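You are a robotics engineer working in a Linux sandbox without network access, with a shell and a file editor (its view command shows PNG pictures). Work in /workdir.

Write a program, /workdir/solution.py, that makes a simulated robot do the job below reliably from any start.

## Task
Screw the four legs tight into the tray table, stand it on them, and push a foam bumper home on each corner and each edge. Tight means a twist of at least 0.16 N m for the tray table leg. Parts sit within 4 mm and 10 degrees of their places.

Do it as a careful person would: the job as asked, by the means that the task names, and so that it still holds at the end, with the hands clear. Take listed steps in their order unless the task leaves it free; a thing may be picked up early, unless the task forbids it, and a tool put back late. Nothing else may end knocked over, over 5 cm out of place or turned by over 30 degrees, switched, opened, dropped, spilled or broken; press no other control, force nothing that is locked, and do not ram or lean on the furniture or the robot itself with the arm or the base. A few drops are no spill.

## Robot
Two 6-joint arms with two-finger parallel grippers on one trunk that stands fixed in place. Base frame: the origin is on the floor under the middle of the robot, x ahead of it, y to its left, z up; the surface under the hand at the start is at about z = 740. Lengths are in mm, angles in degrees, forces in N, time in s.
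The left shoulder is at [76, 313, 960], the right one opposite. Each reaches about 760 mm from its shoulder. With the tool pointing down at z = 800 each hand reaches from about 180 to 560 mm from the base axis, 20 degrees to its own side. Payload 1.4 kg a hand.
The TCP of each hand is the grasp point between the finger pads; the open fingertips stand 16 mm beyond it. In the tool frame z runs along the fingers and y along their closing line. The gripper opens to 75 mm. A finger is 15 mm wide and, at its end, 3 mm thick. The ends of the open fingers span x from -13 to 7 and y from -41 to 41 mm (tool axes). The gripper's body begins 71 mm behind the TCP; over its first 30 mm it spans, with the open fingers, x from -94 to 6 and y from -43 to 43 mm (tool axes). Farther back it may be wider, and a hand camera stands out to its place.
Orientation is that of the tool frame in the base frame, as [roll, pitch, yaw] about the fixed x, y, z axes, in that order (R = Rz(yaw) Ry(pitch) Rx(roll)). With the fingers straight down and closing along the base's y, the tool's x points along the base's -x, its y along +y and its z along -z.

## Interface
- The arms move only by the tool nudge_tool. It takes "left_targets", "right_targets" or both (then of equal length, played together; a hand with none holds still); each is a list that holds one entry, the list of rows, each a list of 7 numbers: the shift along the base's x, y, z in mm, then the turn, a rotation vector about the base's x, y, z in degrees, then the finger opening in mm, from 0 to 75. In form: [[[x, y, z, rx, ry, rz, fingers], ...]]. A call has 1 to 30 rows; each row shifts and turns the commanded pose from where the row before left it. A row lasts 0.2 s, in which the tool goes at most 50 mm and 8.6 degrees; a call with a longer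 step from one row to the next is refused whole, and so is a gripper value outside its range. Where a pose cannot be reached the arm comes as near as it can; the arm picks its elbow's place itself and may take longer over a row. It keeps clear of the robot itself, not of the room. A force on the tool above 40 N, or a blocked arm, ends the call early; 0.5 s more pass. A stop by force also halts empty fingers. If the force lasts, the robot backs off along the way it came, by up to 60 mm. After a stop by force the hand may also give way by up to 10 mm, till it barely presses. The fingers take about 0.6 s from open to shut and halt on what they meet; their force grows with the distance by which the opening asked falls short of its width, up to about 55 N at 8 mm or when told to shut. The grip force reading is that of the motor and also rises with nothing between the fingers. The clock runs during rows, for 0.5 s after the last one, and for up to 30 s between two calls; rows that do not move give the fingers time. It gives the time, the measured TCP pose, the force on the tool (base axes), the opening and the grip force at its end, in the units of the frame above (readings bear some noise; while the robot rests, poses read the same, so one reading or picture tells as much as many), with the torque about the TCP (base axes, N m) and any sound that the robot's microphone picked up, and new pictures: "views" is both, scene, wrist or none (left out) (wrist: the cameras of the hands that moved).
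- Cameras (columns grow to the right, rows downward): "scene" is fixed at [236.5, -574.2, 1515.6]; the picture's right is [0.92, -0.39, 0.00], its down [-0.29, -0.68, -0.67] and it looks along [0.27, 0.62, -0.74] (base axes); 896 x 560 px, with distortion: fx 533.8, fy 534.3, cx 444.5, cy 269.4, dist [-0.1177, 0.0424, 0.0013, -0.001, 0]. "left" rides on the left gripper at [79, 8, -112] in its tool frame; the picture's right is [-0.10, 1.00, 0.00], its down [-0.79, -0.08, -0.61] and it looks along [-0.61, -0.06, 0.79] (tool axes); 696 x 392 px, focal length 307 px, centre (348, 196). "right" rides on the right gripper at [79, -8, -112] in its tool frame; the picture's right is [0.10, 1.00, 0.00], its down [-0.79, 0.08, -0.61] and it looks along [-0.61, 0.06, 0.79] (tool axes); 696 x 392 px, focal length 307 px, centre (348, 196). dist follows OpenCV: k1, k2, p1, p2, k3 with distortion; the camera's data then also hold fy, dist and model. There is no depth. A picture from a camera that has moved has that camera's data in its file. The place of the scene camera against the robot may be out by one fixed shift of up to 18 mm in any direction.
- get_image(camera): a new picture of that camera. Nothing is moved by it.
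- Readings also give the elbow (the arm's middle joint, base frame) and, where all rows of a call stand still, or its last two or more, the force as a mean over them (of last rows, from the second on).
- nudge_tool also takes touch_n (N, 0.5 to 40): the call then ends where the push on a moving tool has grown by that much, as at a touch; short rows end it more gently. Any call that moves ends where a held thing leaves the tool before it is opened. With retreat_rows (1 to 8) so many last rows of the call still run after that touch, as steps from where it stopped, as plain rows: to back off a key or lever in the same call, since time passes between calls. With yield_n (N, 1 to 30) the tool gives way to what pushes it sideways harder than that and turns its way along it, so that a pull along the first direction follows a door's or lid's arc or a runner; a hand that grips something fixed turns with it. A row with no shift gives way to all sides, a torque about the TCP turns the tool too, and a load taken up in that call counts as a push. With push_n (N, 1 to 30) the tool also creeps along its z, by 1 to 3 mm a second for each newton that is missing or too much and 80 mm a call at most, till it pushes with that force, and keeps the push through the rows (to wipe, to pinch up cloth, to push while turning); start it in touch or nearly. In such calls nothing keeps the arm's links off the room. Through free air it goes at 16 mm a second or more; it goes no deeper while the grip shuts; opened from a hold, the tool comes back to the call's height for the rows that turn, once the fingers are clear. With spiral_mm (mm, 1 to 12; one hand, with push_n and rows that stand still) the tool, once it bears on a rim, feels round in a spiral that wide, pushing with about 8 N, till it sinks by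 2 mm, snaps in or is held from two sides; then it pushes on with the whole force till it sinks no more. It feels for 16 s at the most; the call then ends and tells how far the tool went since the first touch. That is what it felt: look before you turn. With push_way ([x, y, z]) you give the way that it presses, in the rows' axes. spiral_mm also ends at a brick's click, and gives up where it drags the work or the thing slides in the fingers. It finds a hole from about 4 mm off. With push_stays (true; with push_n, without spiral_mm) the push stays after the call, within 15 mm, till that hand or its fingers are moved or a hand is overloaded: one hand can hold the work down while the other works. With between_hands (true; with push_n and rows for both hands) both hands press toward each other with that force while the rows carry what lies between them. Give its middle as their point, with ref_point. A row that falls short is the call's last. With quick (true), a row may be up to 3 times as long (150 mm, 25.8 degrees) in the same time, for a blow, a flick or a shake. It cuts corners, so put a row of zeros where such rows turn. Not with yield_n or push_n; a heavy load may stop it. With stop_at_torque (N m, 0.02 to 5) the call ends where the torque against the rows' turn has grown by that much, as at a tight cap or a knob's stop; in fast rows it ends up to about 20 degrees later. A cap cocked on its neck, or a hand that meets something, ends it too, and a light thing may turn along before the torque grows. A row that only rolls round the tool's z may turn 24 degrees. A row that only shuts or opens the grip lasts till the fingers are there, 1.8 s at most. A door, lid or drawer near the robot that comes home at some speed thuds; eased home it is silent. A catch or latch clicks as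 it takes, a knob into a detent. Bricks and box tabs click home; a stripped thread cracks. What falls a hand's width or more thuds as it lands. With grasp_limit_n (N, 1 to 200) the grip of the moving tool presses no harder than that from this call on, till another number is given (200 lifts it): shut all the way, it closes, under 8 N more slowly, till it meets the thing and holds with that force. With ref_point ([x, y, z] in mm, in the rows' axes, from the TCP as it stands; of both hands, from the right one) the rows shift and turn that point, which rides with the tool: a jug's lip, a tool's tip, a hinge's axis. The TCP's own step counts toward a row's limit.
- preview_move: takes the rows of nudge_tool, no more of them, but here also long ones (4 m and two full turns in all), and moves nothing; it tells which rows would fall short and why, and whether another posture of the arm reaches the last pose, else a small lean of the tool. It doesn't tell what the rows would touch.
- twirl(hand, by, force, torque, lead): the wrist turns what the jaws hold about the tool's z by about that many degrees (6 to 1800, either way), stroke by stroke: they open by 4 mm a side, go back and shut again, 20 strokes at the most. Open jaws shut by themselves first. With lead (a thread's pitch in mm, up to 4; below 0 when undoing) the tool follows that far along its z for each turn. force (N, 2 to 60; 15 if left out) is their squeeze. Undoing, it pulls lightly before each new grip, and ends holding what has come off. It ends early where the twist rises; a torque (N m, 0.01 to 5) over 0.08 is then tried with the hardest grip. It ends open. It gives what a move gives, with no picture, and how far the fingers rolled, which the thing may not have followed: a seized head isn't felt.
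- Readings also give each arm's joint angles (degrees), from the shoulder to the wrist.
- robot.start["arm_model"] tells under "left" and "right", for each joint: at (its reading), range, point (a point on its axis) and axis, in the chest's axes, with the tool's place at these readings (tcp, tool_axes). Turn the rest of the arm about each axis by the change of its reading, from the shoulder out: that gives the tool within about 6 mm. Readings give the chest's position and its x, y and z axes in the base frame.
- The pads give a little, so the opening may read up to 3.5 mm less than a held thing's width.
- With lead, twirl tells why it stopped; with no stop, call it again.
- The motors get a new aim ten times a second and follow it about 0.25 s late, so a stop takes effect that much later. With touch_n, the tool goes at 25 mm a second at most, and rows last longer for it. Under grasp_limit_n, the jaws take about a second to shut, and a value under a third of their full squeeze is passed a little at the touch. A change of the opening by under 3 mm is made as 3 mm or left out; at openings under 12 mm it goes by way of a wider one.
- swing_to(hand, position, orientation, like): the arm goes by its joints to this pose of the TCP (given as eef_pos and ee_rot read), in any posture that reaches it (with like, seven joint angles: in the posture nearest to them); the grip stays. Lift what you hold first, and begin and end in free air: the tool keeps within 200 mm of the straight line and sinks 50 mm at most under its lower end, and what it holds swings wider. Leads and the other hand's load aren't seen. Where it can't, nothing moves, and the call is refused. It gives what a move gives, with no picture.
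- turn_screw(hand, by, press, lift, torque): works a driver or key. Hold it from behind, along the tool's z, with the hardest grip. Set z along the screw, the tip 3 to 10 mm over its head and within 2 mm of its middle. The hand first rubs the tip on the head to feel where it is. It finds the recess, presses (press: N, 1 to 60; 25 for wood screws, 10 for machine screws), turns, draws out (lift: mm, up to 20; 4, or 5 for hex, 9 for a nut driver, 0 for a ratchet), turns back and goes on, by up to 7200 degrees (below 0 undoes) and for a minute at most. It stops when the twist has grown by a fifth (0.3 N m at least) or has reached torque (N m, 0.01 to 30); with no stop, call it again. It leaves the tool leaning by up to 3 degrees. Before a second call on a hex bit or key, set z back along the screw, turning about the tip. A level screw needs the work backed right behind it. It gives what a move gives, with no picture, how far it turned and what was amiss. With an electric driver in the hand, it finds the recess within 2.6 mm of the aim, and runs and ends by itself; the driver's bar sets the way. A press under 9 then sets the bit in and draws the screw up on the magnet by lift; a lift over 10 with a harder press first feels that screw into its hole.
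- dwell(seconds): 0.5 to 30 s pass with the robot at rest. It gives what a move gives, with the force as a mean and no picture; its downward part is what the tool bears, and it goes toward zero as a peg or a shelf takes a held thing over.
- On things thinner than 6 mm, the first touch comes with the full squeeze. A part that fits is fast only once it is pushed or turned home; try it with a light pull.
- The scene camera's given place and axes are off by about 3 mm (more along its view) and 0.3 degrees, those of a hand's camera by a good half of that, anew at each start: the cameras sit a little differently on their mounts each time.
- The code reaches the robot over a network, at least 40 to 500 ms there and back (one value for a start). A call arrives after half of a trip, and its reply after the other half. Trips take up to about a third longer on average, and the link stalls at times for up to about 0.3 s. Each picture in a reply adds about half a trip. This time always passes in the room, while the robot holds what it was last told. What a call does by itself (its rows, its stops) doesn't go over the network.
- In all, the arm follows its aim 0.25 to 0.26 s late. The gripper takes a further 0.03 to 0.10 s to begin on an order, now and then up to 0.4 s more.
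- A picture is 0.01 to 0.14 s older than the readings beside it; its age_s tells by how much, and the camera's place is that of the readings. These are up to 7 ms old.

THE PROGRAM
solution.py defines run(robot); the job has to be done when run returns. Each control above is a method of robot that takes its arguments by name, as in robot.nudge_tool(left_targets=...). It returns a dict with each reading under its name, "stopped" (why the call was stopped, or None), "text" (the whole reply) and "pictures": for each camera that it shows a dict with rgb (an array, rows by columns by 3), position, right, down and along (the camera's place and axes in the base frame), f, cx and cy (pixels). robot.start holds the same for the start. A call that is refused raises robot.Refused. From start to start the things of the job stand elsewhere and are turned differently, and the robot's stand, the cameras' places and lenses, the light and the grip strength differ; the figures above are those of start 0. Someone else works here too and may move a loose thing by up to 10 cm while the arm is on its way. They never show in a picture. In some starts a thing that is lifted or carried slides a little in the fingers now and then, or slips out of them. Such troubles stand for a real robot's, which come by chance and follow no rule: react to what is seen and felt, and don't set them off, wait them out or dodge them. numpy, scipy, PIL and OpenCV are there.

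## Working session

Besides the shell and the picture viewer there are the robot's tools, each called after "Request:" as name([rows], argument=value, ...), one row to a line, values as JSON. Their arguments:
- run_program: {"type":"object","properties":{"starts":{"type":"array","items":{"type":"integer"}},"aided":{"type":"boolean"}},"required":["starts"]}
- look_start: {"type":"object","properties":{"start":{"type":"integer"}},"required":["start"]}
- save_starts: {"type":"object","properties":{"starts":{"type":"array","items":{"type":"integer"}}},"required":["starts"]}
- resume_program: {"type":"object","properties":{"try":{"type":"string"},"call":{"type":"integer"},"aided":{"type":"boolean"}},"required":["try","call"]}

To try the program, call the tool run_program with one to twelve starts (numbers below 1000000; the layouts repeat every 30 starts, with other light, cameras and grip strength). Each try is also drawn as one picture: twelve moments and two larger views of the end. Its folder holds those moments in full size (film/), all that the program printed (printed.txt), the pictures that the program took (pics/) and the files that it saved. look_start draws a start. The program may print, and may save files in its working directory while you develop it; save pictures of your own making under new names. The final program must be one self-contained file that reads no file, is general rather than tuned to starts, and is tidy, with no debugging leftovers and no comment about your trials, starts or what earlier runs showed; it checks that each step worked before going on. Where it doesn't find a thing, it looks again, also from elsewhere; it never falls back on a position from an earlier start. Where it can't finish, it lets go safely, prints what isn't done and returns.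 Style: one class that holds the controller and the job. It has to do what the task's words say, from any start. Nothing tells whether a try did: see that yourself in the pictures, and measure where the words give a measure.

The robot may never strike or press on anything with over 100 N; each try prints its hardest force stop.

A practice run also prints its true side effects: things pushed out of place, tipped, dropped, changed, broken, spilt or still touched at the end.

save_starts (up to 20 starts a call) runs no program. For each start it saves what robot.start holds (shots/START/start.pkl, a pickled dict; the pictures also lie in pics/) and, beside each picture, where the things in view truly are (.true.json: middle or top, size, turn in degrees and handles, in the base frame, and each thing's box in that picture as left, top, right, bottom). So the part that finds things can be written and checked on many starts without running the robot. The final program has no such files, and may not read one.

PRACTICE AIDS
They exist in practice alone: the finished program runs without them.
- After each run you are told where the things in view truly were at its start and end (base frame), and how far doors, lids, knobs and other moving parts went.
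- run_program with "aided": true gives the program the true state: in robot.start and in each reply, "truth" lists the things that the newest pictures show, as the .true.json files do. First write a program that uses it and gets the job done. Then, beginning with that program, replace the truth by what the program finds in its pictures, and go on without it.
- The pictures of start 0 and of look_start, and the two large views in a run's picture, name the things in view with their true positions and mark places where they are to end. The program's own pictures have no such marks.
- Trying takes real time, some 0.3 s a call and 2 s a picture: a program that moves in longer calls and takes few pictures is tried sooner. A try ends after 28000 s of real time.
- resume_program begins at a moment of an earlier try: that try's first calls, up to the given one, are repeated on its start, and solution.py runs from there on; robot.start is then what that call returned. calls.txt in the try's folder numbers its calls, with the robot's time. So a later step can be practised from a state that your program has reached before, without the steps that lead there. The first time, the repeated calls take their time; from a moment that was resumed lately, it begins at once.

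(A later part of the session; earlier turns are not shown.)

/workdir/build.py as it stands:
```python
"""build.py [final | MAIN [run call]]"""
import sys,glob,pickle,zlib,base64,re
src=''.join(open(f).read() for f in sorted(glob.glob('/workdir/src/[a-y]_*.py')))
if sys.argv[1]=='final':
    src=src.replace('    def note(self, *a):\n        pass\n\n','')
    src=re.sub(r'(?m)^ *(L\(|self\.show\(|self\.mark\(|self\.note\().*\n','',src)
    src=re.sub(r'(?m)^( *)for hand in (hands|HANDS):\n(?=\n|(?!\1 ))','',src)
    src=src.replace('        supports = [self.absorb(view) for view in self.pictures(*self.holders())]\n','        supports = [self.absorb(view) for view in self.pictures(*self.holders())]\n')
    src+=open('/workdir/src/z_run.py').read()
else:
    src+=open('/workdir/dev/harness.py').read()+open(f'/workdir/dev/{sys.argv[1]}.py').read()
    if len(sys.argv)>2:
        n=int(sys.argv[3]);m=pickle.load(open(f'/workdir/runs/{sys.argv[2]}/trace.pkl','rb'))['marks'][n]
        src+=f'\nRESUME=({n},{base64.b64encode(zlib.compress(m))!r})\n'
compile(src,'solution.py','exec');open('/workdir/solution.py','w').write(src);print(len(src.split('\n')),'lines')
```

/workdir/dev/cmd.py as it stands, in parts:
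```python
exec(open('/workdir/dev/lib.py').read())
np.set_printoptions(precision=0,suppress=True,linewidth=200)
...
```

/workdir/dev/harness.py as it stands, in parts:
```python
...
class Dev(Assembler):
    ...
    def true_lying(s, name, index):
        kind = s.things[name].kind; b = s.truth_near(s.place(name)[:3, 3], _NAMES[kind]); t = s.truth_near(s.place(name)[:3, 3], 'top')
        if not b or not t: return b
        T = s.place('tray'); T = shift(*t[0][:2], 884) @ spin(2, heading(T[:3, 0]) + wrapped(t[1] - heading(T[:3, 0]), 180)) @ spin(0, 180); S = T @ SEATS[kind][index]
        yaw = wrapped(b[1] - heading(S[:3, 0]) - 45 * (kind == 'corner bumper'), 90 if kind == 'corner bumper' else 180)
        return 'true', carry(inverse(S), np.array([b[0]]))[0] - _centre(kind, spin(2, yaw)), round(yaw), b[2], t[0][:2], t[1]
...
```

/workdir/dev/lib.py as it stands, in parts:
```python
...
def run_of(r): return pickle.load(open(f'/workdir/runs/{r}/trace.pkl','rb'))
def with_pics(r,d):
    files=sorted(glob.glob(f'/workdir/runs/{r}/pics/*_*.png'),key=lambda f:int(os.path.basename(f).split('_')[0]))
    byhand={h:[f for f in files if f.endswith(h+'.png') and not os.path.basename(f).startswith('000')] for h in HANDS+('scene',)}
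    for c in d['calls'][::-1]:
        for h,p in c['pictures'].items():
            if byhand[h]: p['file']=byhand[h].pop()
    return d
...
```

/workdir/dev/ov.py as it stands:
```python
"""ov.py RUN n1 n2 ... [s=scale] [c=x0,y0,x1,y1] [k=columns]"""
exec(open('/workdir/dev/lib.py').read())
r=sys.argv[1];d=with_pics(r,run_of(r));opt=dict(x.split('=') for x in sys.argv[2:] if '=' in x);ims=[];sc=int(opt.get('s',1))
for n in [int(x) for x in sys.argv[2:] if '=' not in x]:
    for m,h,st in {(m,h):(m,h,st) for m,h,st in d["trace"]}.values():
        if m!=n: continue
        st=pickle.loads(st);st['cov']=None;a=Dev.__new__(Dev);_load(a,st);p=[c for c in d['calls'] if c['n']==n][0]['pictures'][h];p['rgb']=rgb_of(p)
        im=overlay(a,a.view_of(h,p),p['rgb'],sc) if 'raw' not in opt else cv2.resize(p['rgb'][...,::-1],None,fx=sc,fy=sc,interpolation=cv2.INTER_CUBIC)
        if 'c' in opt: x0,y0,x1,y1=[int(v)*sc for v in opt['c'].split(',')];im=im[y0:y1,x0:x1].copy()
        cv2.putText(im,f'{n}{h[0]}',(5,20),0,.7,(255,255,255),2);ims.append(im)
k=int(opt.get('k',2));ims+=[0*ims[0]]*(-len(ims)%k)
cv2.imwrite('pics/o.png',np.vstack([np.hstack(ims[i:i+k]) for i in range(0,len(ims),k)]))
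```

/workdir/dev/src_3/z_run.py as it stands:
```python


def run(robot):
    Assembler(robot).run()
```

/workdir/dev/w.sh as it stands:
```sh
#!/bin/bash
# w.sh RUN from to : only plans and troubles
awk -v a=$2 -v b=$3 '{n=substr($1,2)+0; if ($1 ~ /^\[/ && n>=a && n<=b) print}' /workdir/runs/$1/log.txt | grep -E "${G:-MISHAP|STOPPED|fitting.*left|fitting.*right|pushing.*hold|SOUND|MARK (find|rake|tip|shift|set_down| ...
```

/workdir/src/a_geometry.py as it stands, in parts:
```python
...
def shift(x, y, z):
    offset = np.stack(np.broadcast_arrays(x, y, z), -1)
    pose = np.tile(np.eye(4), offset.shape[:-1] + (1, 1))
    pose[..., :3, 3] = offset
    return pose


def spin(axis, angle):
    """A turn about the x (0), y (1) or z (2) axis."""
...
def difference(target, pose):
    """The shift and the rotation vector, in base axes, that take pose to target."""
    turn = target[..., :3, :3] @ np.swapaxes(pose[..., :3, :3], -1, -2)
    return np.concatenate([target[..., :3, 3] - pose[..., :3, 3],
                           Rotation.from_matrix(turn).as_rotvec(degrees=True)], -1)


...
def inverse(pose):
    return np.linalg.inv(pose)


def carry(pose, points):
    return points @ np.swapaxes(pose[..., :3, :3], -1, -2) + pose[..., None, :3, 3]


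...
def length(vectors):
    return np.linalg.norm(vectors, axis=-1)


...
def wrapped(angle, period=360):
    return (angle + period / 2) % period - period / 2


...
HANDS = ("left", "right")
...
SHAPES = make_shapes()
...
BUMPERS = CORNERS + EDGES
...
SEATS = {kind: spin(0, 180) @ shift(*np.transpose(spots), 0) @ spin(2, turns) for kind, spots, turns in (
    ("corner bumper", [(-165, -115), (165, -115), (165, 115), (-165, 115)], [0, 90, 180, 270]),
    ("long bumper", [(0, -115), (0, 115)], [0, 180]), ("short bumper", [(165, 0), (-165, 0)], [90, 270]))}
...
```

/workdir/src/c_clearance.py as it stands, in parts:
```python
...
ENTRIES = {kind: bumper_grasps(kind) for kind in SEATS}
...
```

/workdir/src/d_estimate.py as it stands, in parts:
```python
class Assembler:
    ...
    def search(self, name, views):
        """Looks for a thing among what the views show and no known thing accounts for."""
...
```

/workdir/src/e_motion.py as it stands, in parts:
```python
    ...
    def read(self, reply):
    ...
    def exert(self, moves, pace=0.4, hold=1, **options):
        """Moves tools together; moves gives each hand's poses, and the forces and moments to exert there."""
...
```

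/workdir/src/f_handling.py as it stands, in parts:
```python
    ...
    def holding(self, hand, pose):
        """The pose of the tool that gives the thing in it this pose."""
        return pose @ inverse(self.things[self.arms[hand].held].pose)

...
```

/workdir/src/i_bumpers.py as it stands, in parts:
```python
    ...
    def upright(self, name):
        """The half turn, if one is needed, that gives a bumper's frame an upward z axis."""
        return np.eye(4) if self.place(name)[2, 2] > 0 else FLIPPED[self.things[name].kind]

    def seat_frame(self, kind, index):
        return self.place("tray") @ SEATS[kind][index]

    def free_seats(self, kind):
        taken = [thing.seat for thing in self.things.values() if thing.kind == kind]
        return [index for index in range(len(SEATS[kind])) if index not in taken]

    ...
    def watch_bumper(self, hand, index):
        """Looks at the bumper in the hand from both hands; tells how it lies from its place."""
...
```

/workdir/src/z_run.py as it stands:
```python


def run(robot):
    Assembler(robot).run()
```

```bash
cd /workdir; sel(){ awk -v a=$2 -v b=$3 '{n=substr($1,2)+0; if ($1 ~ /^\[/ && n>=a && n<=b) print}' runs/$1/log.txt | grep -E "${G:- off | miss |MISH|rim }" | cut -c1-${W:-150} | sed 's/  */ /g; s/array//'; }; sel 056_start1 559 592; echo; sel 056_start1 644 675; grep -H "didn't go onto" runs/056_start*/log.txt | grep MISH | cut -c1-70; grep -n "def true_lying" -A12 dev/harness.py
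```

```text
[571 1760] off [ 11. -36.5 38.3 -7.5 4.1 -4.8] ('true', ([ 8.5, -44.4, 35. ]), -1, 98, [358.0, 34.0], -88.0) 22.6
[574 1768] off [ -7.5 -36.9 6.8 -8.1 -0.6 3.9] ('true', ([ -2., -40., 3.]), 4, 99, [358.0, 34.0], -88.0) 29.4
[577 1781] off [-10.9 -27.1 -8.5 1.7 -7.9 -13.8] ('true', ([ -3.8, -27.9, -10. ]), -13, 95, [358.0, 34.0], -88.0) 29.1
[577 1781] miss [ -6.5 1.4 -22.7]
[581 1792] off [ 1.1 -34.7 7.6 -9.3 -0.6 0.5] ('true', ([ 6.8, -37.3, 4. ]), 0, 107, [358.0, 34.0], -88.0) 29.1
[584 1805] off [ -6. -26.8 -7.3 -0.7 -7.7 -15.3] ('true', ([ -3.9, -28.8, -11. ]), -15, 100, [359.0, 34.0], -88.0) 28.7
[584 1805] miss [ -0.2 4.4 -22.3]
[588 1817] off [ 0.2 -34.5 5.3 -9.1 -0.2 -0.1] ('true', ([ 2.8, -38.2, 2. ]), 0, 109, [359.0, 34.0], -88.0) 28.7
[591 1830] off [ -4.4 -25.3 -8.5 -0.1 -5.7 -14.8] ('true', ([ -1.4, -28.9, -13. ]), -14, 100, [359.0, 34.0], -89.0) 28.7
[591 1830] miss [ 0.7 5. -19.5]
[592 1833] MISHAP the long bumper 1 didn't go onto the rim ['next_step', 'next_bumper_step', 'fit_bumper']

[654 2012] off [ 0.7 -35. 41.3 -8. -0.1 0.9] ('true', ([ -1.8, -35.1, 40. ]), 0, 99, [359.0, 34.0], -88.0) 22.3
[657 2019] off [ -0.2 -31.8 8.2 -9. 0.6 -0.1] ('true', ([ -2.8, -31. , 7. ]), -1, 99, [359.0, 34.0], -88.0) 29.1
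[660 2032] off [ -6.4 -37. -3.3 -4.7 1.4 -15.8] ('true', ([ -5.6, -36.8, -4. ]), -16, 94, [360.0, 34.0], -89.0) 29.1
[660 2032] miss [ -4.2 -18.1 -4.1]
[664 2044] off [ 2.3 -34.9 7.4 -8.9 -0.6 -0. ] ('true', ([ 1.6, -34.1, 6. ]), 0, 98, [360.0, 34.0], -89.0) 29.1
[667 2057] off [ -6.5 -36.5 -2.5 -4.1 1.3 -15.6] ('true', ([ -8.6, -36.7, -3. ]), -17, 92, [361.0, 34.0], -89.0) 29.1
[667 2057] miss [ -4.4 -17.8 -3.1]
[671 2068] off [ 1.6 -35. 7.1 -8.6 -0.8 0.2] ('true', ([ -0.5, -35. , 6. ]), -1, 97, [361.0, 34.0], -89.0) 29.1
[674 2082] off [ -6.7 -36.8 -3.1 -3.6 1.3 -15.9] ('true', ([ -6.1, -36.8, -4. ]), -16, 92, [362.0, 34.0], -90.0) 29.1
[674 2082] miss [ -4.4 -18. -3.5]
[675 2086] MISHAP the short bumper 1 didn't go onto the rim ['next_step', 'next_bumper_step', 'fit_bumper']
runs/056_start1/log.txt:[592 1833] MISHAP the long bumper 1 didn't go 
runs/056_start1/log.txt:[675 2086] MISHAP the short bumper 1 didn't go
runs/056_start12/log.txt:[827 2339] MISHAP the short bumper 1 didn't g
runs/056_start22/log.txt:[635 1969] MISHAP the short bumper 2 didn't g
82:    def true_lying(s, name, index):
83-        kind = s.things[name].kind; b = s.truth_near(s.place(name)[:3, 3], _NAMES[kind]); t = s.truth_near(s.place(name)[:3, 3], 'top')
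84-        if not b or not t: return b
85-        T = s.place('tray'); T = shift(*t[0][:2], 884) @ spin(2, heading(T[:3, 0]) + wrapped(t[1] - heading(T[:3, 0]), 180)) @ spin(0, 180); S = T @ SEATS[kind][index]
86-        yaw = wrapped(b[1] - heading(S[:3, 0]) - 45 * (kind == 'corner bumper'), 90 if kind == 'corner bumper' else 180)
87-        return 'true', carry(inverse(S), np.array([b[0]]))[0] - _centre(kind, spin(2, yaw)), round(yaw), b[2], t[0][:2], t[1]
88-    def attempt(s, action):
89-        def logged():
90-            try: action()
91-            except (RuntimeError, s.robot.Refused) as e:
92-                L('MISHAP', e, [f.name for f in _tb.extract_tb(e.__traceback__) if f.name not in ('method', 'logged')][-5:]); raise
93-        logged.__name__ = action.__name__
94-        return super().attempt(logged)
```

```bash
cd /workdir; cat > dev/ent.py <<'EOF'
import sys,glob,re
for f in sorted(glob.glob(f'/workdir/runs/{sys.argv[1]}_start*/log.txt')):
    out=[];cur=None
    for l in open(f):
        m=re.search(r'\[(\d+) .*fitting (\d) \[.*?\] (\w+) bumper \d (left|right)',l)
        if m: cur=[f'{m[1]}:{m[3][0]}{m[4][0]}'];out.append(cur);on=False
        if 'MARK entry' in l: on=True
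        m=re.search(r'   miss \[(.*)\]',l)
        if m and cur is not None and on and len(m[1].split())==3:
            v=[round(float(x)) for x in m[1].split()]
            if abs(v[2])>8 or max(abs(v[0]),abs(v[1]))>5: cur.append(','.join(map(str,v)))
        if cur is not None and 'MARK push_home' in l: cur.append('P')
        if cur is not None and 'heard: snap' in l: cur.append('!')
        if cur is not None and 'MISHAP' in l and cur[-1]!='X': cur.append('X')
    print(f.split('/')[3][9:],' | '.join(' '.join(c).replace('P P','PP').replace('P P','PP').replace(' !','!') for c in out))
EOF
python3 dev/ent.py 056
```

```text
0 362:cl P! | 387:cl -9,0,0 P! | 424:cr P! | 458:cr -12,1,0 -10,1,0 -13,2,0 -12,2,0 -11,-1,0 P! | 502:lr PP! | 554:ll 4,-15,-3 1,-10,2 2,-9,2 PPP! | 610:sr -10,-1,-1 PPPP! | 676:sl -9,-4,-1 PPP!
1 291:cl X | 308:cl X | 325:cl X | 391:cl P! | 414:cl PP! | 459:cr 0,-13,0 P! | 494:cr P! | 521:lr PP! | 559:lr -6,1,-23 0,4,-22 1,5,-20 X | 604:sr P! X | 644:sl -4,-18,-4 -4,-18,-3 -4,-18,-4 X | 696:sl 7,0,-1 PPPP! X
10 276:cl P! | 301:cl -12,0,0 P! | 342:cr P! | 393:cr -6,0,0 PP! | 427:ll -7,-9,1 -5,-8,0 PPPPPP! | 512:ll P! | 541:sr PP! | 583:sl -6,-6,-1 -6,-5,-1 PP X
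12 412:cl P! | 435:cl -13,-1,0 -12,1,0 P! | 482:cr P! | 516:cr -9,3,0 PP! | 549:ll -2,-9,-24 -14,-9,-24 PP X | 678:ll -3,-8,4 -3,-8,4 P! | 708:sr -6,0,-1 P X PPPP! | 796:sl 6,-20,-4 5,-21,-5 5,-21,-2 X | 850:sl PPP! X
13 333:cl P! | 356:cl P! | 393:cr P! | 429:cr PPP! | 474:lr 1,-6,-1 1,-6,-1 P! | 514:ll X | 520:ll -7,-12,2 -6,-11,5 -6,-10,6 -5,-9,9 PPPPPPPPPPPPP X
17 341:cl X | 357:cl X | 376:cl X | 393:cl X | 409:cl X | 424:cl X
19 
22 267:cl P! | 302:cr P! | 337:cr -12,0,1 -8,-2,0 P! | 374:cl X | 379:cl PP! | 422:ll 9,-1,0 PPP! | 479:ll 0,-1,-23 -10,0,1 X PPP! | 546:sr -11,4,0 PPP! | 602:sl -4,-19,-3 -4,-19,-4 -4,-18,-2 X | 659:sl 7,1,-1 PPP!
3 273:cl P! | 298:cr P! | 325:cl P! | 362:cr P! | 387:lr PP! | 436:lr -8,-6,1 -8,-5,2 P X P X PP! | 518:sr 8,-4,-1 PPP! | 571:sl PPP!
4 345:cl P! | 369:cl -13,-2,-1 P! | 410:cr P! | 453:cr PP! | 485:ll -5,-12,2 -4,-11,3 -4,-11,2 -4,-10,2 PP X P X P X P X P X P X P X
7 
9 367:cl X | 375:cl P! | 401:cl PP! X P X P X P X P X P X P X
```

```bash
cd /workdir; cat > dev/tb.py <<'EOF'
"""tb.py RUN n0 n1: true bumper poses in the table's frame whenever they change"""
exec(open('/workdir/dev/lib.py').read())
d=run_of(sys.argv[1]);last={};T=None
for c in d['calls']:
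    if not c.get('truth') or not c['pictures']: continue
    for t in c['truth']:
        if 'top' in t['name']: T=shift(*t['centre'][:2],0)@spin(2,wrapped(t['yaw']-90,180)); ty=wrapped(t['yaw']-90,180)
    if T is None or not int(sys.argv[2])<=c['n']<=int(sys.argv[3]): continue
    out=[]
    for t in c['truth']:
        if 'bumper' not in t['name'] or t['centre'][2]<860: continue
        p=carry(inverse(T),np.array([t['centre']],float))[0]
        if abs(p[2]-884)>12: continue
        k=(t['name'][0],int(np.sign(p[0])*(abs(p[0])>60)),int(np.sign(p[1])*(abs(p[1])>90)))
        v=np.r_[p[:2],p[2]-884,wrapped(t['yaw']-ty-45*(k[0]=='c'),90)]
        if k not in last or np.abs(v-last[k]).max()>2.5: out.append(f"{k[0]}{k[1]:+d}{k[2]:+d} {v.round().astype(int).tolist()}".replace(', ',','));last[k]=v
    if out: print(c['n'],'T',T[:2,3].round().astype(int),round(float(ty)),*out)
EOF
python3 dev/tb.py 056_start10 425 640; echo;  G=' rim |pushing|MISH|snap|pop' W=135 dev/w.sh 056_start10 450 512 | sed 's/q \[.*//; s/\[(.*)\] //'
```

```text
426 T [361 140] 3 c+1+1 [100,152,0,0] c+1-1 [102,-151,0,0] c-1-1 [-100,-152,0,0] c-1+1 [-102,151,0,0]
440 T [361 140] 3 l-1+0 [-143,-1,9,1]
443 T [361 140] 3 l-1+0 [-148,3,-3,14]
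450 T [361 140] 3 l-1+0 [-151,0,-3,16]
454 T [361 140] 3 l-1+0 [-134,6,-1,8]
465 T [361 140] 3 l-1+0 [-138,-4,-1,13]
474 T [360 140] 3 l-1+0 [-126,0,-1,-4]
485 T [361 141] 3 l-1+0 [-125,4,-1,-2]
495 T [362 141] 3 l-1+0 [-120,2,0,0]
501 T [362 141] 3 l-1+0 [-110,0,0,0]
527 T [362 141] 3 l+1+0 [145,-3,8,0]
530 T [362 141] 3 c-1+1 [-103,154,0,0] l+1+0 [143,4,-1,14]
540 T [362 141] 3 l+1+0 [110,0,0,0]
554 T [362 141] 3 s+0-1 [0,-194,7,0]
557 T [363 141] 3 s+0-1 [2,-180,0,19]
566 T [363 141] 3 s+0-1 [1,-161,0,0]
597 T [363 141] 3 s+0+1 [1,194,7,0]
600 T [361 142] 4 s+0+1 [4,186,-1,18]
611 T [360 142] 4 s+0+1 [4,174,0,14]
621 T [360 142] 4 s-1+1 [-83,168,0,17]

[450 1261] rim [ 6.4 -43.4 -0.1 0.1 -1.2 15. ] ('true', ([ 1.2, -40.1, -3. ]), 16, 94, [361.0, 140.0]
[454 1274] rim [(0, -42), (0, -42), (0, 293), (0, 858), (0, 875), (0, 503), (1, 1180), (0, 707), (0, 1282), (1, 1144), (1, 1480), (0, 1
[454 1274] pushing long 1 0 left 1.7 slant 0.0 
[461 1300] rim [ -7.8 -22.4 0.3 0.6 2.1 7.6] ('true', ([ -5.5, -22.8, -1. ]), 8, 93, [361.0, 140.0], 
[465 1311] rim [ 1.7 -27.5 0.3 1.1 2.4 12.4] ('true', ([ 4.7, -27.3, -1. ]), 13, 92, [361.
[465 1311] pushing long 1 0 left 1.8 slant 0.0 
[470 1325] rim [ 10.3 -30.5 0.7 -0.1 -0.3 13.4] ('true', ([ 4.6, -28.3, -1. ]), 13, 92, [361.0, 140.0
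[474 1338] rim [ -1.4 -19.2 0.2 0.8 0.3 -3.7] ('true', ([ 0.1, -15.2, -1. ]), -4,
[474 1338] pushing long 1 0 right 2.9 slant 0.0 
[480 1357] rim [ 1.5 -15.7 -0. 0.6 0. -4.1] ('true', ([ 1.1, -15.2, -1. ]), -4, 93, [360.0, 140.0], -
[483 1367] SOUND heard: pop
[485 1369] rim [ -1.6 -14.4 -0.1 0.5 0.3 -1.8] ('true', ([ -3.7, -14. , -1. ]), -2, 94, [361.0, 141.0]
[485 1369] pushing long 1 0 left 3.6 slant 0.0 
[491 1385] rim [ -5.8 -18.9 0.4 0.9 0.1 -2. ] ('true', ([ -3.7, -14. , -1. ]), -2, 94, [361.0, 141.0]
[495 1397] rim [ -7.2 -12.9 0.7 1. -0. -0.1] ('true', ([-2.3, -9. , 0. ]), 0, 93, [362.0, 
[495 1397] pushing long 1 0 left 1.6 slant 0.0 
[497 1402] rim [ 1.1 -12.4 0.6 1.2 0.1 0.2] ('true', ([-2.3, -9. , 0. ]), 0, 93
[499 1412] SOUND heard: snap
```

```bash
cd /workdir; grep -c "heard: pop" runs/056_start*/log.txt | sed 's/runs.056_//; s/.log.txt//' | tr '\n' ' '; grep -n "FOAM_\w* *=\|FOAM_.*= \|SEATS\|INWARD" src/a_geometry.py | cut -c1-170; grep -n "bumper\": " src/a_geometry.py | cut -c1-200; cat > dev/pu.py <<'EOF'
"""pu.py RUN..: true lying of edge bumpers before each push"""
import sys,re
for r in sys.argv[1:]:
    cur=None;last=''
    for l in open(f'/workdir/runs/{r}/log.txt'):
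        m=re.search(r'\[(\d+) .*fitting (\d) \[.*?\] (\w+) bumper \d (left|right)',l)
        if m:
            if cur: print(cur)
            cur=f'{r[9:]} {m[1]}:{m[3][0]}{m[2]}{m[4][0]}' if m[3]!='corner' else None
        if not cur: continue
        m=re.search(r"\('true', array\(\[(.*?)\]\), (-?\d+)",l)
        if m: v=[round(float(x)) for x in m[1].split(',')];last=f'{v[0]},{v[1]},{m[2]}°'
        if 'MARK push_home' in l: cur+=' '+last+' P'
        if 'heard: snap' in l: cur+='!'
        if 'heard: pop' in l: cur+='(pop)'
        if 'MISHAP' in l: cur+=' X'
    if cur: print(cur)
EOF
python3 dev/pu.py 056_start{0,1,3,12,13,22,4} | cut -c1-260
```

```text
start0:0 start1:0 start10:1 start12:0 start13:1 start17:0 start19:0 start22:0 start3:0 start4:0 start7:0 start9:0 211:FOAM_BACK, FOAM_LIP, FOAM_WIDTH, FOAM_HALF, FOAM_OPENING = 11.0, 19.0, 30.0, 16.0, 46.0
364:SEATS = {kind: spin(0, 180) @ shift(*np.transpose(spots), 0) @ spin(2, turns) for kind, spots, turns in (
367:INWARD = {"corner bumper": unit(X + Y), "long bumper": Y, "short bumper": Y}
368:FLIPPED = {kind: motion(np.r_[0, 0, 0, 180 * way]) for kind, way in INWARD.items()}
367:INWARD = {"corner bumper": unit(X + Y), "long bumper": Y, "short bumper": Y}
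0 502:l1r -2,-29,-15° P -1,0,0° P!
0 554:l0l 1,-38,13° P -1,-28,15° P 3,-27,15° P!
0 610:s0r -4,-23,19° P -6,-14,15° P 0,-10,10° P -2,0,0° P!
0 676:s1l -6,-24,17° P -8,-15,14° P 2,-9,9° P!
1 521:l1r -4,-29,-14° P -1,0,0° P!
1 559:l0r X
1 604:s0r 1,-22,19° P! X
1 644:s1l X
1 696:s1l 4,-20,-17° P 5,-13,-13° P 0,-12,-12° P -1,-1,-1° P! X X X X X X X X
3 387:l1r -4,-34,-15° P 0,0,0° P!
3 436:l0r 12,-40,-14° P X 11,-41,-15° P X 18,-15,-7° P -1,-12,-7° P!
3 518:s0r 5,-23,-18° P 10,-15,-14° P -2,-14,-14° P!
3 571:s1l -2,-19,-19° P 2,-14,-14° P 1,-13,-13° P!
12 549:l0l -4,-43,16° P -11,-22,4° P X X X X
12 678:l0l 3,-30,9° P!
12 708:s0r -1,-22,19° P X -22,-16,16° P -19,-16,16° P -12,-15,15° P 2,-13,13° P!
12 796:s1l X
12 850:s1l 0,-22,18° P -4,-13,14° P 2,-13,13° P! X X X X X X X X
13 474:l1r -4,-34,-15° P!
13 514:l0l X
13 520:l0l -1,-37,12° P 2,-31,12° P 4,-26,11° P -2,-16,-7° P -1,-17,-7° P -2,-19,-5° P -3,-18,-5° P -3,-20,-5° P -3,-20,-6° P -3,-25,-8° P -4,-27,-9° P 0,-11,2° P(pop) 3,-10,1° P X
22 422:l0l 2,-24,-11° P 3,-13,-8° P -3,-14,-8° P!
22 479:l1l X -6,-32,15° P -7,-14,8° P 2,-15,9° P!
22 546:s1r -6,-20,20° P -11,-16,15° P 2,-13,13° P!
22 602:s0l X
22 659:s0l 1,-22,-20° P 6,-14,-14° P -2,-12,-12° P!
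4 485:l1l 1,-30,10° P 2,-27,10° P X 2,-27,10° P X 2,-27,10° P X 2,-27,10° P X 2,-27,10° P X 2,-27,10° P X 2,-27,10° P X
```

```bash
cd /workdir; awk '{n=substr($1,2)+0; if ($1 ~ /^\[/ && n>=485 && n<=516) print}' runs/056_start4/log.txt | grep -E " off | miss |fitting|entered" | cut -c1-170 | sed 's/  */ /g; s/array//'; n=$(grep -A1 " off " runs/056_start4/log.txt | grep " miss " | tail -4 | head -1 | sed 's/\[\([0-9]*\) .*/\1/'); python3 dev/ov.py 056_start4 $n raw=1
```

```text
[485 1429] fitting 0 [465.5 141.8] None
[485 1429] fitting 1 [235.8 130.8] long bumper 1 left 3.6 at [-47.8 4. 6.8] [ 0.4 0. -0.9] q [-37. -25. 144. 43. 14. 39.] hold [302. 43. 903.]
[496 1461] off [ 2.4 -40. 45.4 -8.5 -0.2 -0.9] ('true', ([ 3. , -41.4, 44. ]), 0, 81, [350.0, 139.0], -87.0) 20.1
[499 1469] off [ -1.2 -32.9 9.6 -7.4 -0.2 0.4] ('true', ([ 0.4, -34.2, 8. ]), 0, 81, [350.0, 139.0], -87.0) 29.1
[501 1480] entered left p [198.6 181.8 888.2] q [-35.7 -23.7 143.3 45.6 15.8 40.2] lag [ -0.8 0.4 -2.4 -11.4 3.2 -1.3] F [-5.1, 9.5, 2.7] [0.29, 0.04, -0.24] w 2
[502 1481] off [ -2.2 -30.6 0.1 -1.8 -1.6 8.6] ('true', ([ 0.1, -32.1, -2. ]), 9, 88, [350.0, 139.0], -87.0) 29.1
[502 1481] miss [ -5.2 -11.7 2.4]
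[503 1485] entered left p [200.9 179.7 889.8] q [-37.1 -22.1 142. 46.5 12.7 38. ] lag [ 0.9 0.5 -1.6 -7.3 -7.7 -5.3] F [-7.6, 1.9, 3.2] [-0.11, -0.03, -1.12] w 29.3
[504 1486] off [ -1.5 -29.6 0.7 -0.6 -1.1 8.6] ('true', ([ 0.2, -30.1, -1. ]), 9, 89, [350.0, 139.0], -87.0) 29.3
[504 1486] miss [ -4.3 -10.9 2.6]
[508 1496] off [ -1.8 -36.2 5.2 -8.5 1. 0.3] ('true', ([ -0.8, -38.2, 2. ]), 0, 80, [350.0, 139.0], -87.0) 29.3
[510 1506] entered left p [199. 180.3 890.6] q [-37.9 -19.4 139.8 48.3 13.3 37.8] lag [ -0.9 0.4 -2. -11.9 2.6 -1.9] F [-6.0, 10.6, 5.0] [-0.11, -0.12, -0.38] 
[511 1507] off [ -1.2 -30.4 1.2 -2. -1.1 9.1] ('true', ([ 0.3, -31.1, -1. ]), 10, 88, [350.0, 139.0], -87.0) 29.1
[511 1507] miss [ -4.4 -10.6 2.4]
[512 1511] entered left p [201.2 178.5 891. ] q [-38.5 -18.1 138.9 48.9 11.2 36.6] lag [ 0.7 0.6 -1.6 -7.2 -7.8 -5.6] F [-8.1, 2.6, 3.6] [-0.18, -0.09, -1.14] w 29.3
[513 1512] off [ -0.4 -29.3 1.2 -1.4 -1. 9. ] ('true', ([ 1.3, -30.2, -1. ]), 10, 88, [350.0, 139.0], -87.0) 29.3
[513 1512] miss [-3.5 -9.7 2.4]
```

View /workdir/pics/o.png

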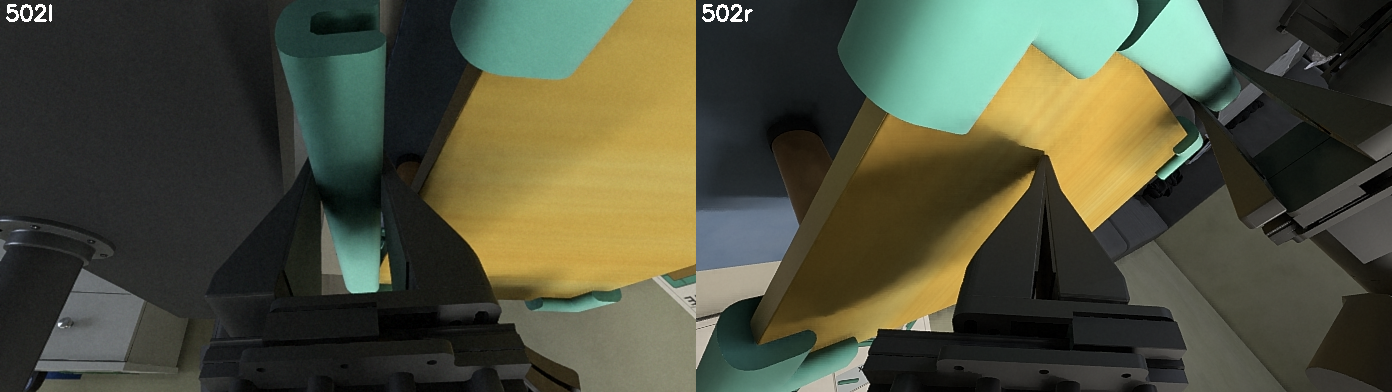

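```bash
cd /workdir; grep -n "def bumper_piece\|def foam\|def edge_bumper\|def corner_bumper\|def bumper" -A14 src/a_geometry.py | cut -c1-170 | head -50; sed -n 364,366p src/a_geometry.py; python3 dev/ov.py 056_start4 502 raw=1 s=5 c=265,0,400,75 k=1; python3 -c "
import cv2;a=cv2.imread('/workdir/pics/o.png');cv2.imwrite('/workdir/pics/o.png',cv2.convertScaleAbs(a[:375],alpha=1.6))"
```

```text
255:def foam_pieces(end, is_corner=False):
256-    """Two lips and a back along x; the slot's floor lies at y = 0 and it opens to +y."""
257-    def line(y, z):
258-        if not is_corner:
259-            return [(-end, y, z), (end, y, z)]
260-        if y >= 0:
261-            return [(y, y, z), (end, y, z)]
262-        return [(y * np.sin(a), y * np.cos(a), z) for a in (0, np.pi / 8, np.pi / 4)] + [(end, y, z)]
263-
264-    cos, sin = np.cos(np.linspace(0, np.pi / 2, 5)), np.sin(np.linspace(0, np.pi / 2, 5))
265-    lip = np.concatenate([np.c_[1.2 - 12 * cos, 4 + 12 * sin], np.c_[13.6 + 5 * cos, 11 + 5 * sin],
266-                          np.c_[13.6 + 5 * cos, 11 - 5 * sin][1:]])
267-    back = np.stack(grid((-10.8, 0), (-5, 5)), -1)
268-    return [np.concatenate([line(y, z) for y, z in profile]) for profile in (lip, lip * [1, -1], back)]
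269-
SEATS = {kind: spin(0, 180) @ shift(*np.transpose(spots), 0) @ spin(2, turns) for kind, spots, turns in (
    ("corner bumper", [(-165, -115), (165, -115), (165, 115), (-165, 115)], [0, 90, 180, 270]),
    ("long bumper", [(0, -115), (0, 115)], [0, 180]), ("short bumper", [(165, 0), (-165, 0)], [90, 270]))}
```

View /workdir/pics/o.png

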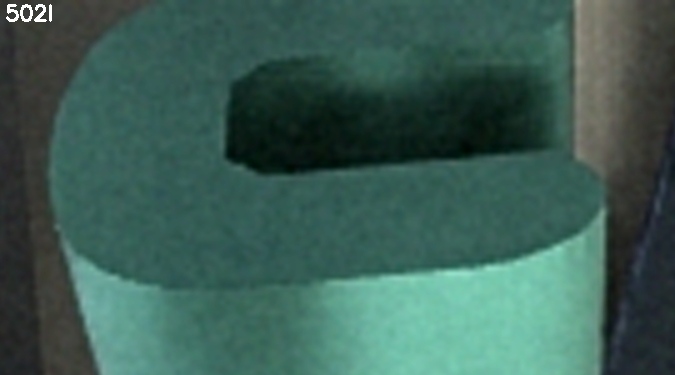

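```bash
cd /workdir; python3 - <<'EOF'
import sys;sys.argv=['x']
exec(open('/workdir/dev/lib.py').read())
print({k:SHAPES[k].solids[0].half for k in SEATS}, SHAPES['corner bumper'].solids[0].frame[:3,3])
EOF
cat > dev/m_exp.py <<'EOF'
VARIANTS=[(0,0,0,0),(3,0,0,0),(0,-4,0,0),(0,4,0,0),(-3,0,0,0),(0,0,2,0),(0,0,-2,0)]
def main(a):
    hand=[h for h in HANDS if a.arms[h].held in BUMPERS][0]; name=a.arms[hand].held; kind=a.things[name].kind
    index=min(a.free_seats(kind),key=lambda i:length(a.lying(name,i)[:3,3])); upright=a.upright(name); E=ENTRIES[kind]
    i=np.argmin(length(difference(upright@E.grasp,inverse(a.things[name].pose))))
    entry=SimpleNamespace(**{k:v[i] for k,v in vars(E).items()})
    def go(poses,forces,least):
        seat=a.seat_frame(kind,index); tools=a.holding(hand,seat@poses@upright); forces=forces@seat[:3,:3].T
        levers=carry(seat@poses,entry.lip[None])[:,0]-tools[:,:3,3]
        a.exert({hand:(tools,forces,np.cross(levers,forces)/1000)},0.25,2,least=least)
        lying=a.watch_bumper(hand,index); t=a.true_lying(name,index)
        miss=carry(np.array([entry.poses[-1],lying]),entry.lip[None])[:,0]
        print('miss',(miss[1]-miss[0]).round(1),'rot',difference(lying,np.eye(4))[3:].round(1),'true',t[1].round(1),t[2:4],'F',a.reply[hand+'_ft_force'])
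    go(entry.poses[1:7],entry.forces[1:7],4)
    lip=shift(*entry.lip)
    for up,roll,pitch,along in VARIANTS:
        print('variant',up,roll,pitch,end=' ')
        go((entry.poses[6]@lip@spin(0,roll)@spin(1,pitch)@inverse(lip))[None],np.array([[along,4.5,up]]),4)
EOF
grep -n "MARK entry" runs/056_start4/log.txt | tail -2; python3 build.py m_exp 056_start4 499
```

```text
{'corner bumper': array([30., 15., 16.]), 'long bumper': array([113.,  15.,  16.]), 'short bumper': array([63., 15., 16.])} [19.  4.  0.]
484:[499 1469] MARK entry
499:[508 1496] MARK entry
2940 lines
```

Request:
resume_program(try="056_start4", call=499, aided=true)

```text
start 4: the program ran to its end; ended at 1507 s after 17 calls; force stops 0; side effects: tray top is still touched; tray strip1 is still touched; picture: runs/057_start4/film.png
truly, at the start (base frame, mm): tray table top middle [410.0, 110.0, 760.0], turned -90.0 degrees; tray table leg middle [416.0, 525.0, 761.0], turned 175.0 degrees; tray table leg middle [572.0, 203.0, 761.0], turned -144.0 degrees; tray table leg middle [583.0, 89.0, 761.0], turned -133.0 degrees; tray table leg middle [513.0, 523.0, 761.0], turned 102.0 degrees; corner bumper middle [371.0, 344.0, 762.0], turned 45.0 degrees; corner bumper middle [371.0, 444.0, 762.0], turned 45.0 degrees; corner bumper middle [281.0, 344.0, 762.0], turned 45.0 degrees; corner bumper middle [281.0, 444.0, 762.0], turned 45.0 degrees; long edge bumper middle [410.0, -111.0, 762.0], turned 0.0 degrees; short edge bumper middle [330.0, -236.0, 762.0], turned 0.0 degrees; long edge bumper middle [410.0, -173.0, 762.0], turned 0.0 degrees; short edge bumper middle [490.0, -236.0, 762.0], turned 0.0 degrees; work board middle [410.0, 110.0, 743.0], turned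 -90.0 degrees
truly, at the end (base frame, mm): tray table top middle [349.0, 140.0, 876.0], turned -86.0 degrees; tray table leg middle [408.0, 261.0, 811.0], turned 20.0 degrees; tray table leg middle [423.0, 28.0, 811.0], turned 15.0 degrees; tray table leg middle [274.0, 252.0, 811.0], turned 82.0 degrees; tray table leg middle [290.0, 19.0, 811.0], turned 116.0 degrees; corner bumper middle [460.0, -4.0, 884.0], turned 49.0 degrees; corner bumper middle [440.0, 297.0, 884.0], turned 139.0 degrees; corner bumper middle [258.0, -18.0, 884.0], turned -41.0 degrees; corner bumper middle [238.0, 284.0, 884.0], turned -131.0 degrees; long edge bumper middle [214.0, 130.0, 883.0], turned -73.0 degrees; short edge bumper middle [331.0, -235.0, 762.0], turned 0.0 degrees; short edge bumper middle [491.0, -235.0, 762.0], turned 0.0 degrees; work board middle [411.0, 110.0, 743.0], turned -90.0 degrees
miss [ -6.6 -11.9   2.2] rot [-2.1 -1.7  9.1] true [ -1.9 -33.   -2. ] (9, 87) F [-3.5, 0.1, 1.3]
variant 0 0 0 miss [ -6.2 -11.4   2.5] rot [-0.6 -1.5  8.7] true [ -1.8 -31.   -2. ] (9, 89) F [-7.3, 2.2, 2.9]
variant 3 0 0 miss [-3.9  2.6  1.6] rot [ 0.1  0.1 11. ] true [  1.8 -21.2   1. ] (11, 90) F [-5.8, 4.0, -1.0]
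variant 0 -4 0 miss [-3.4  2.8  1. ] rot [-1.3  0.   9.6] true [  0.9 -18.1   0. ] (10, 89) F [-6.7, -1.0, 1.4]
variant 0 4 0 miss [-1.6  3.3  0.7] rot [-1.1 -0.5 12.1] true [  1.8 -23.1   0. ] (12, 91) F [-1.6, 2.4, 3.5]
variant -3 0 0 miss [-3.3  2.8  0.1] rot [-2.6 -0.7 12.1] true [  1.9 -23.1  -1. ] (13, 91) F [-0.9, -2.6, 1.8]
variant 0 0 2 miss [-3.5  2.7  0.4] rot [-2.  -0.3 12.4] true [  1.4 -24.3   0. ] (12, 91) F [-2.0, 4.3, -5.2]
variant 0 0 -2 miss [-3.3  2.7  0.4] rot [-1.8 -0.7 12.5] true [  1.5 -24.3  -1. ] (13, 91) F [-3.0, -1.1, 6.2]
calls 516 time 1506.3 cpu 5 wall 72
```

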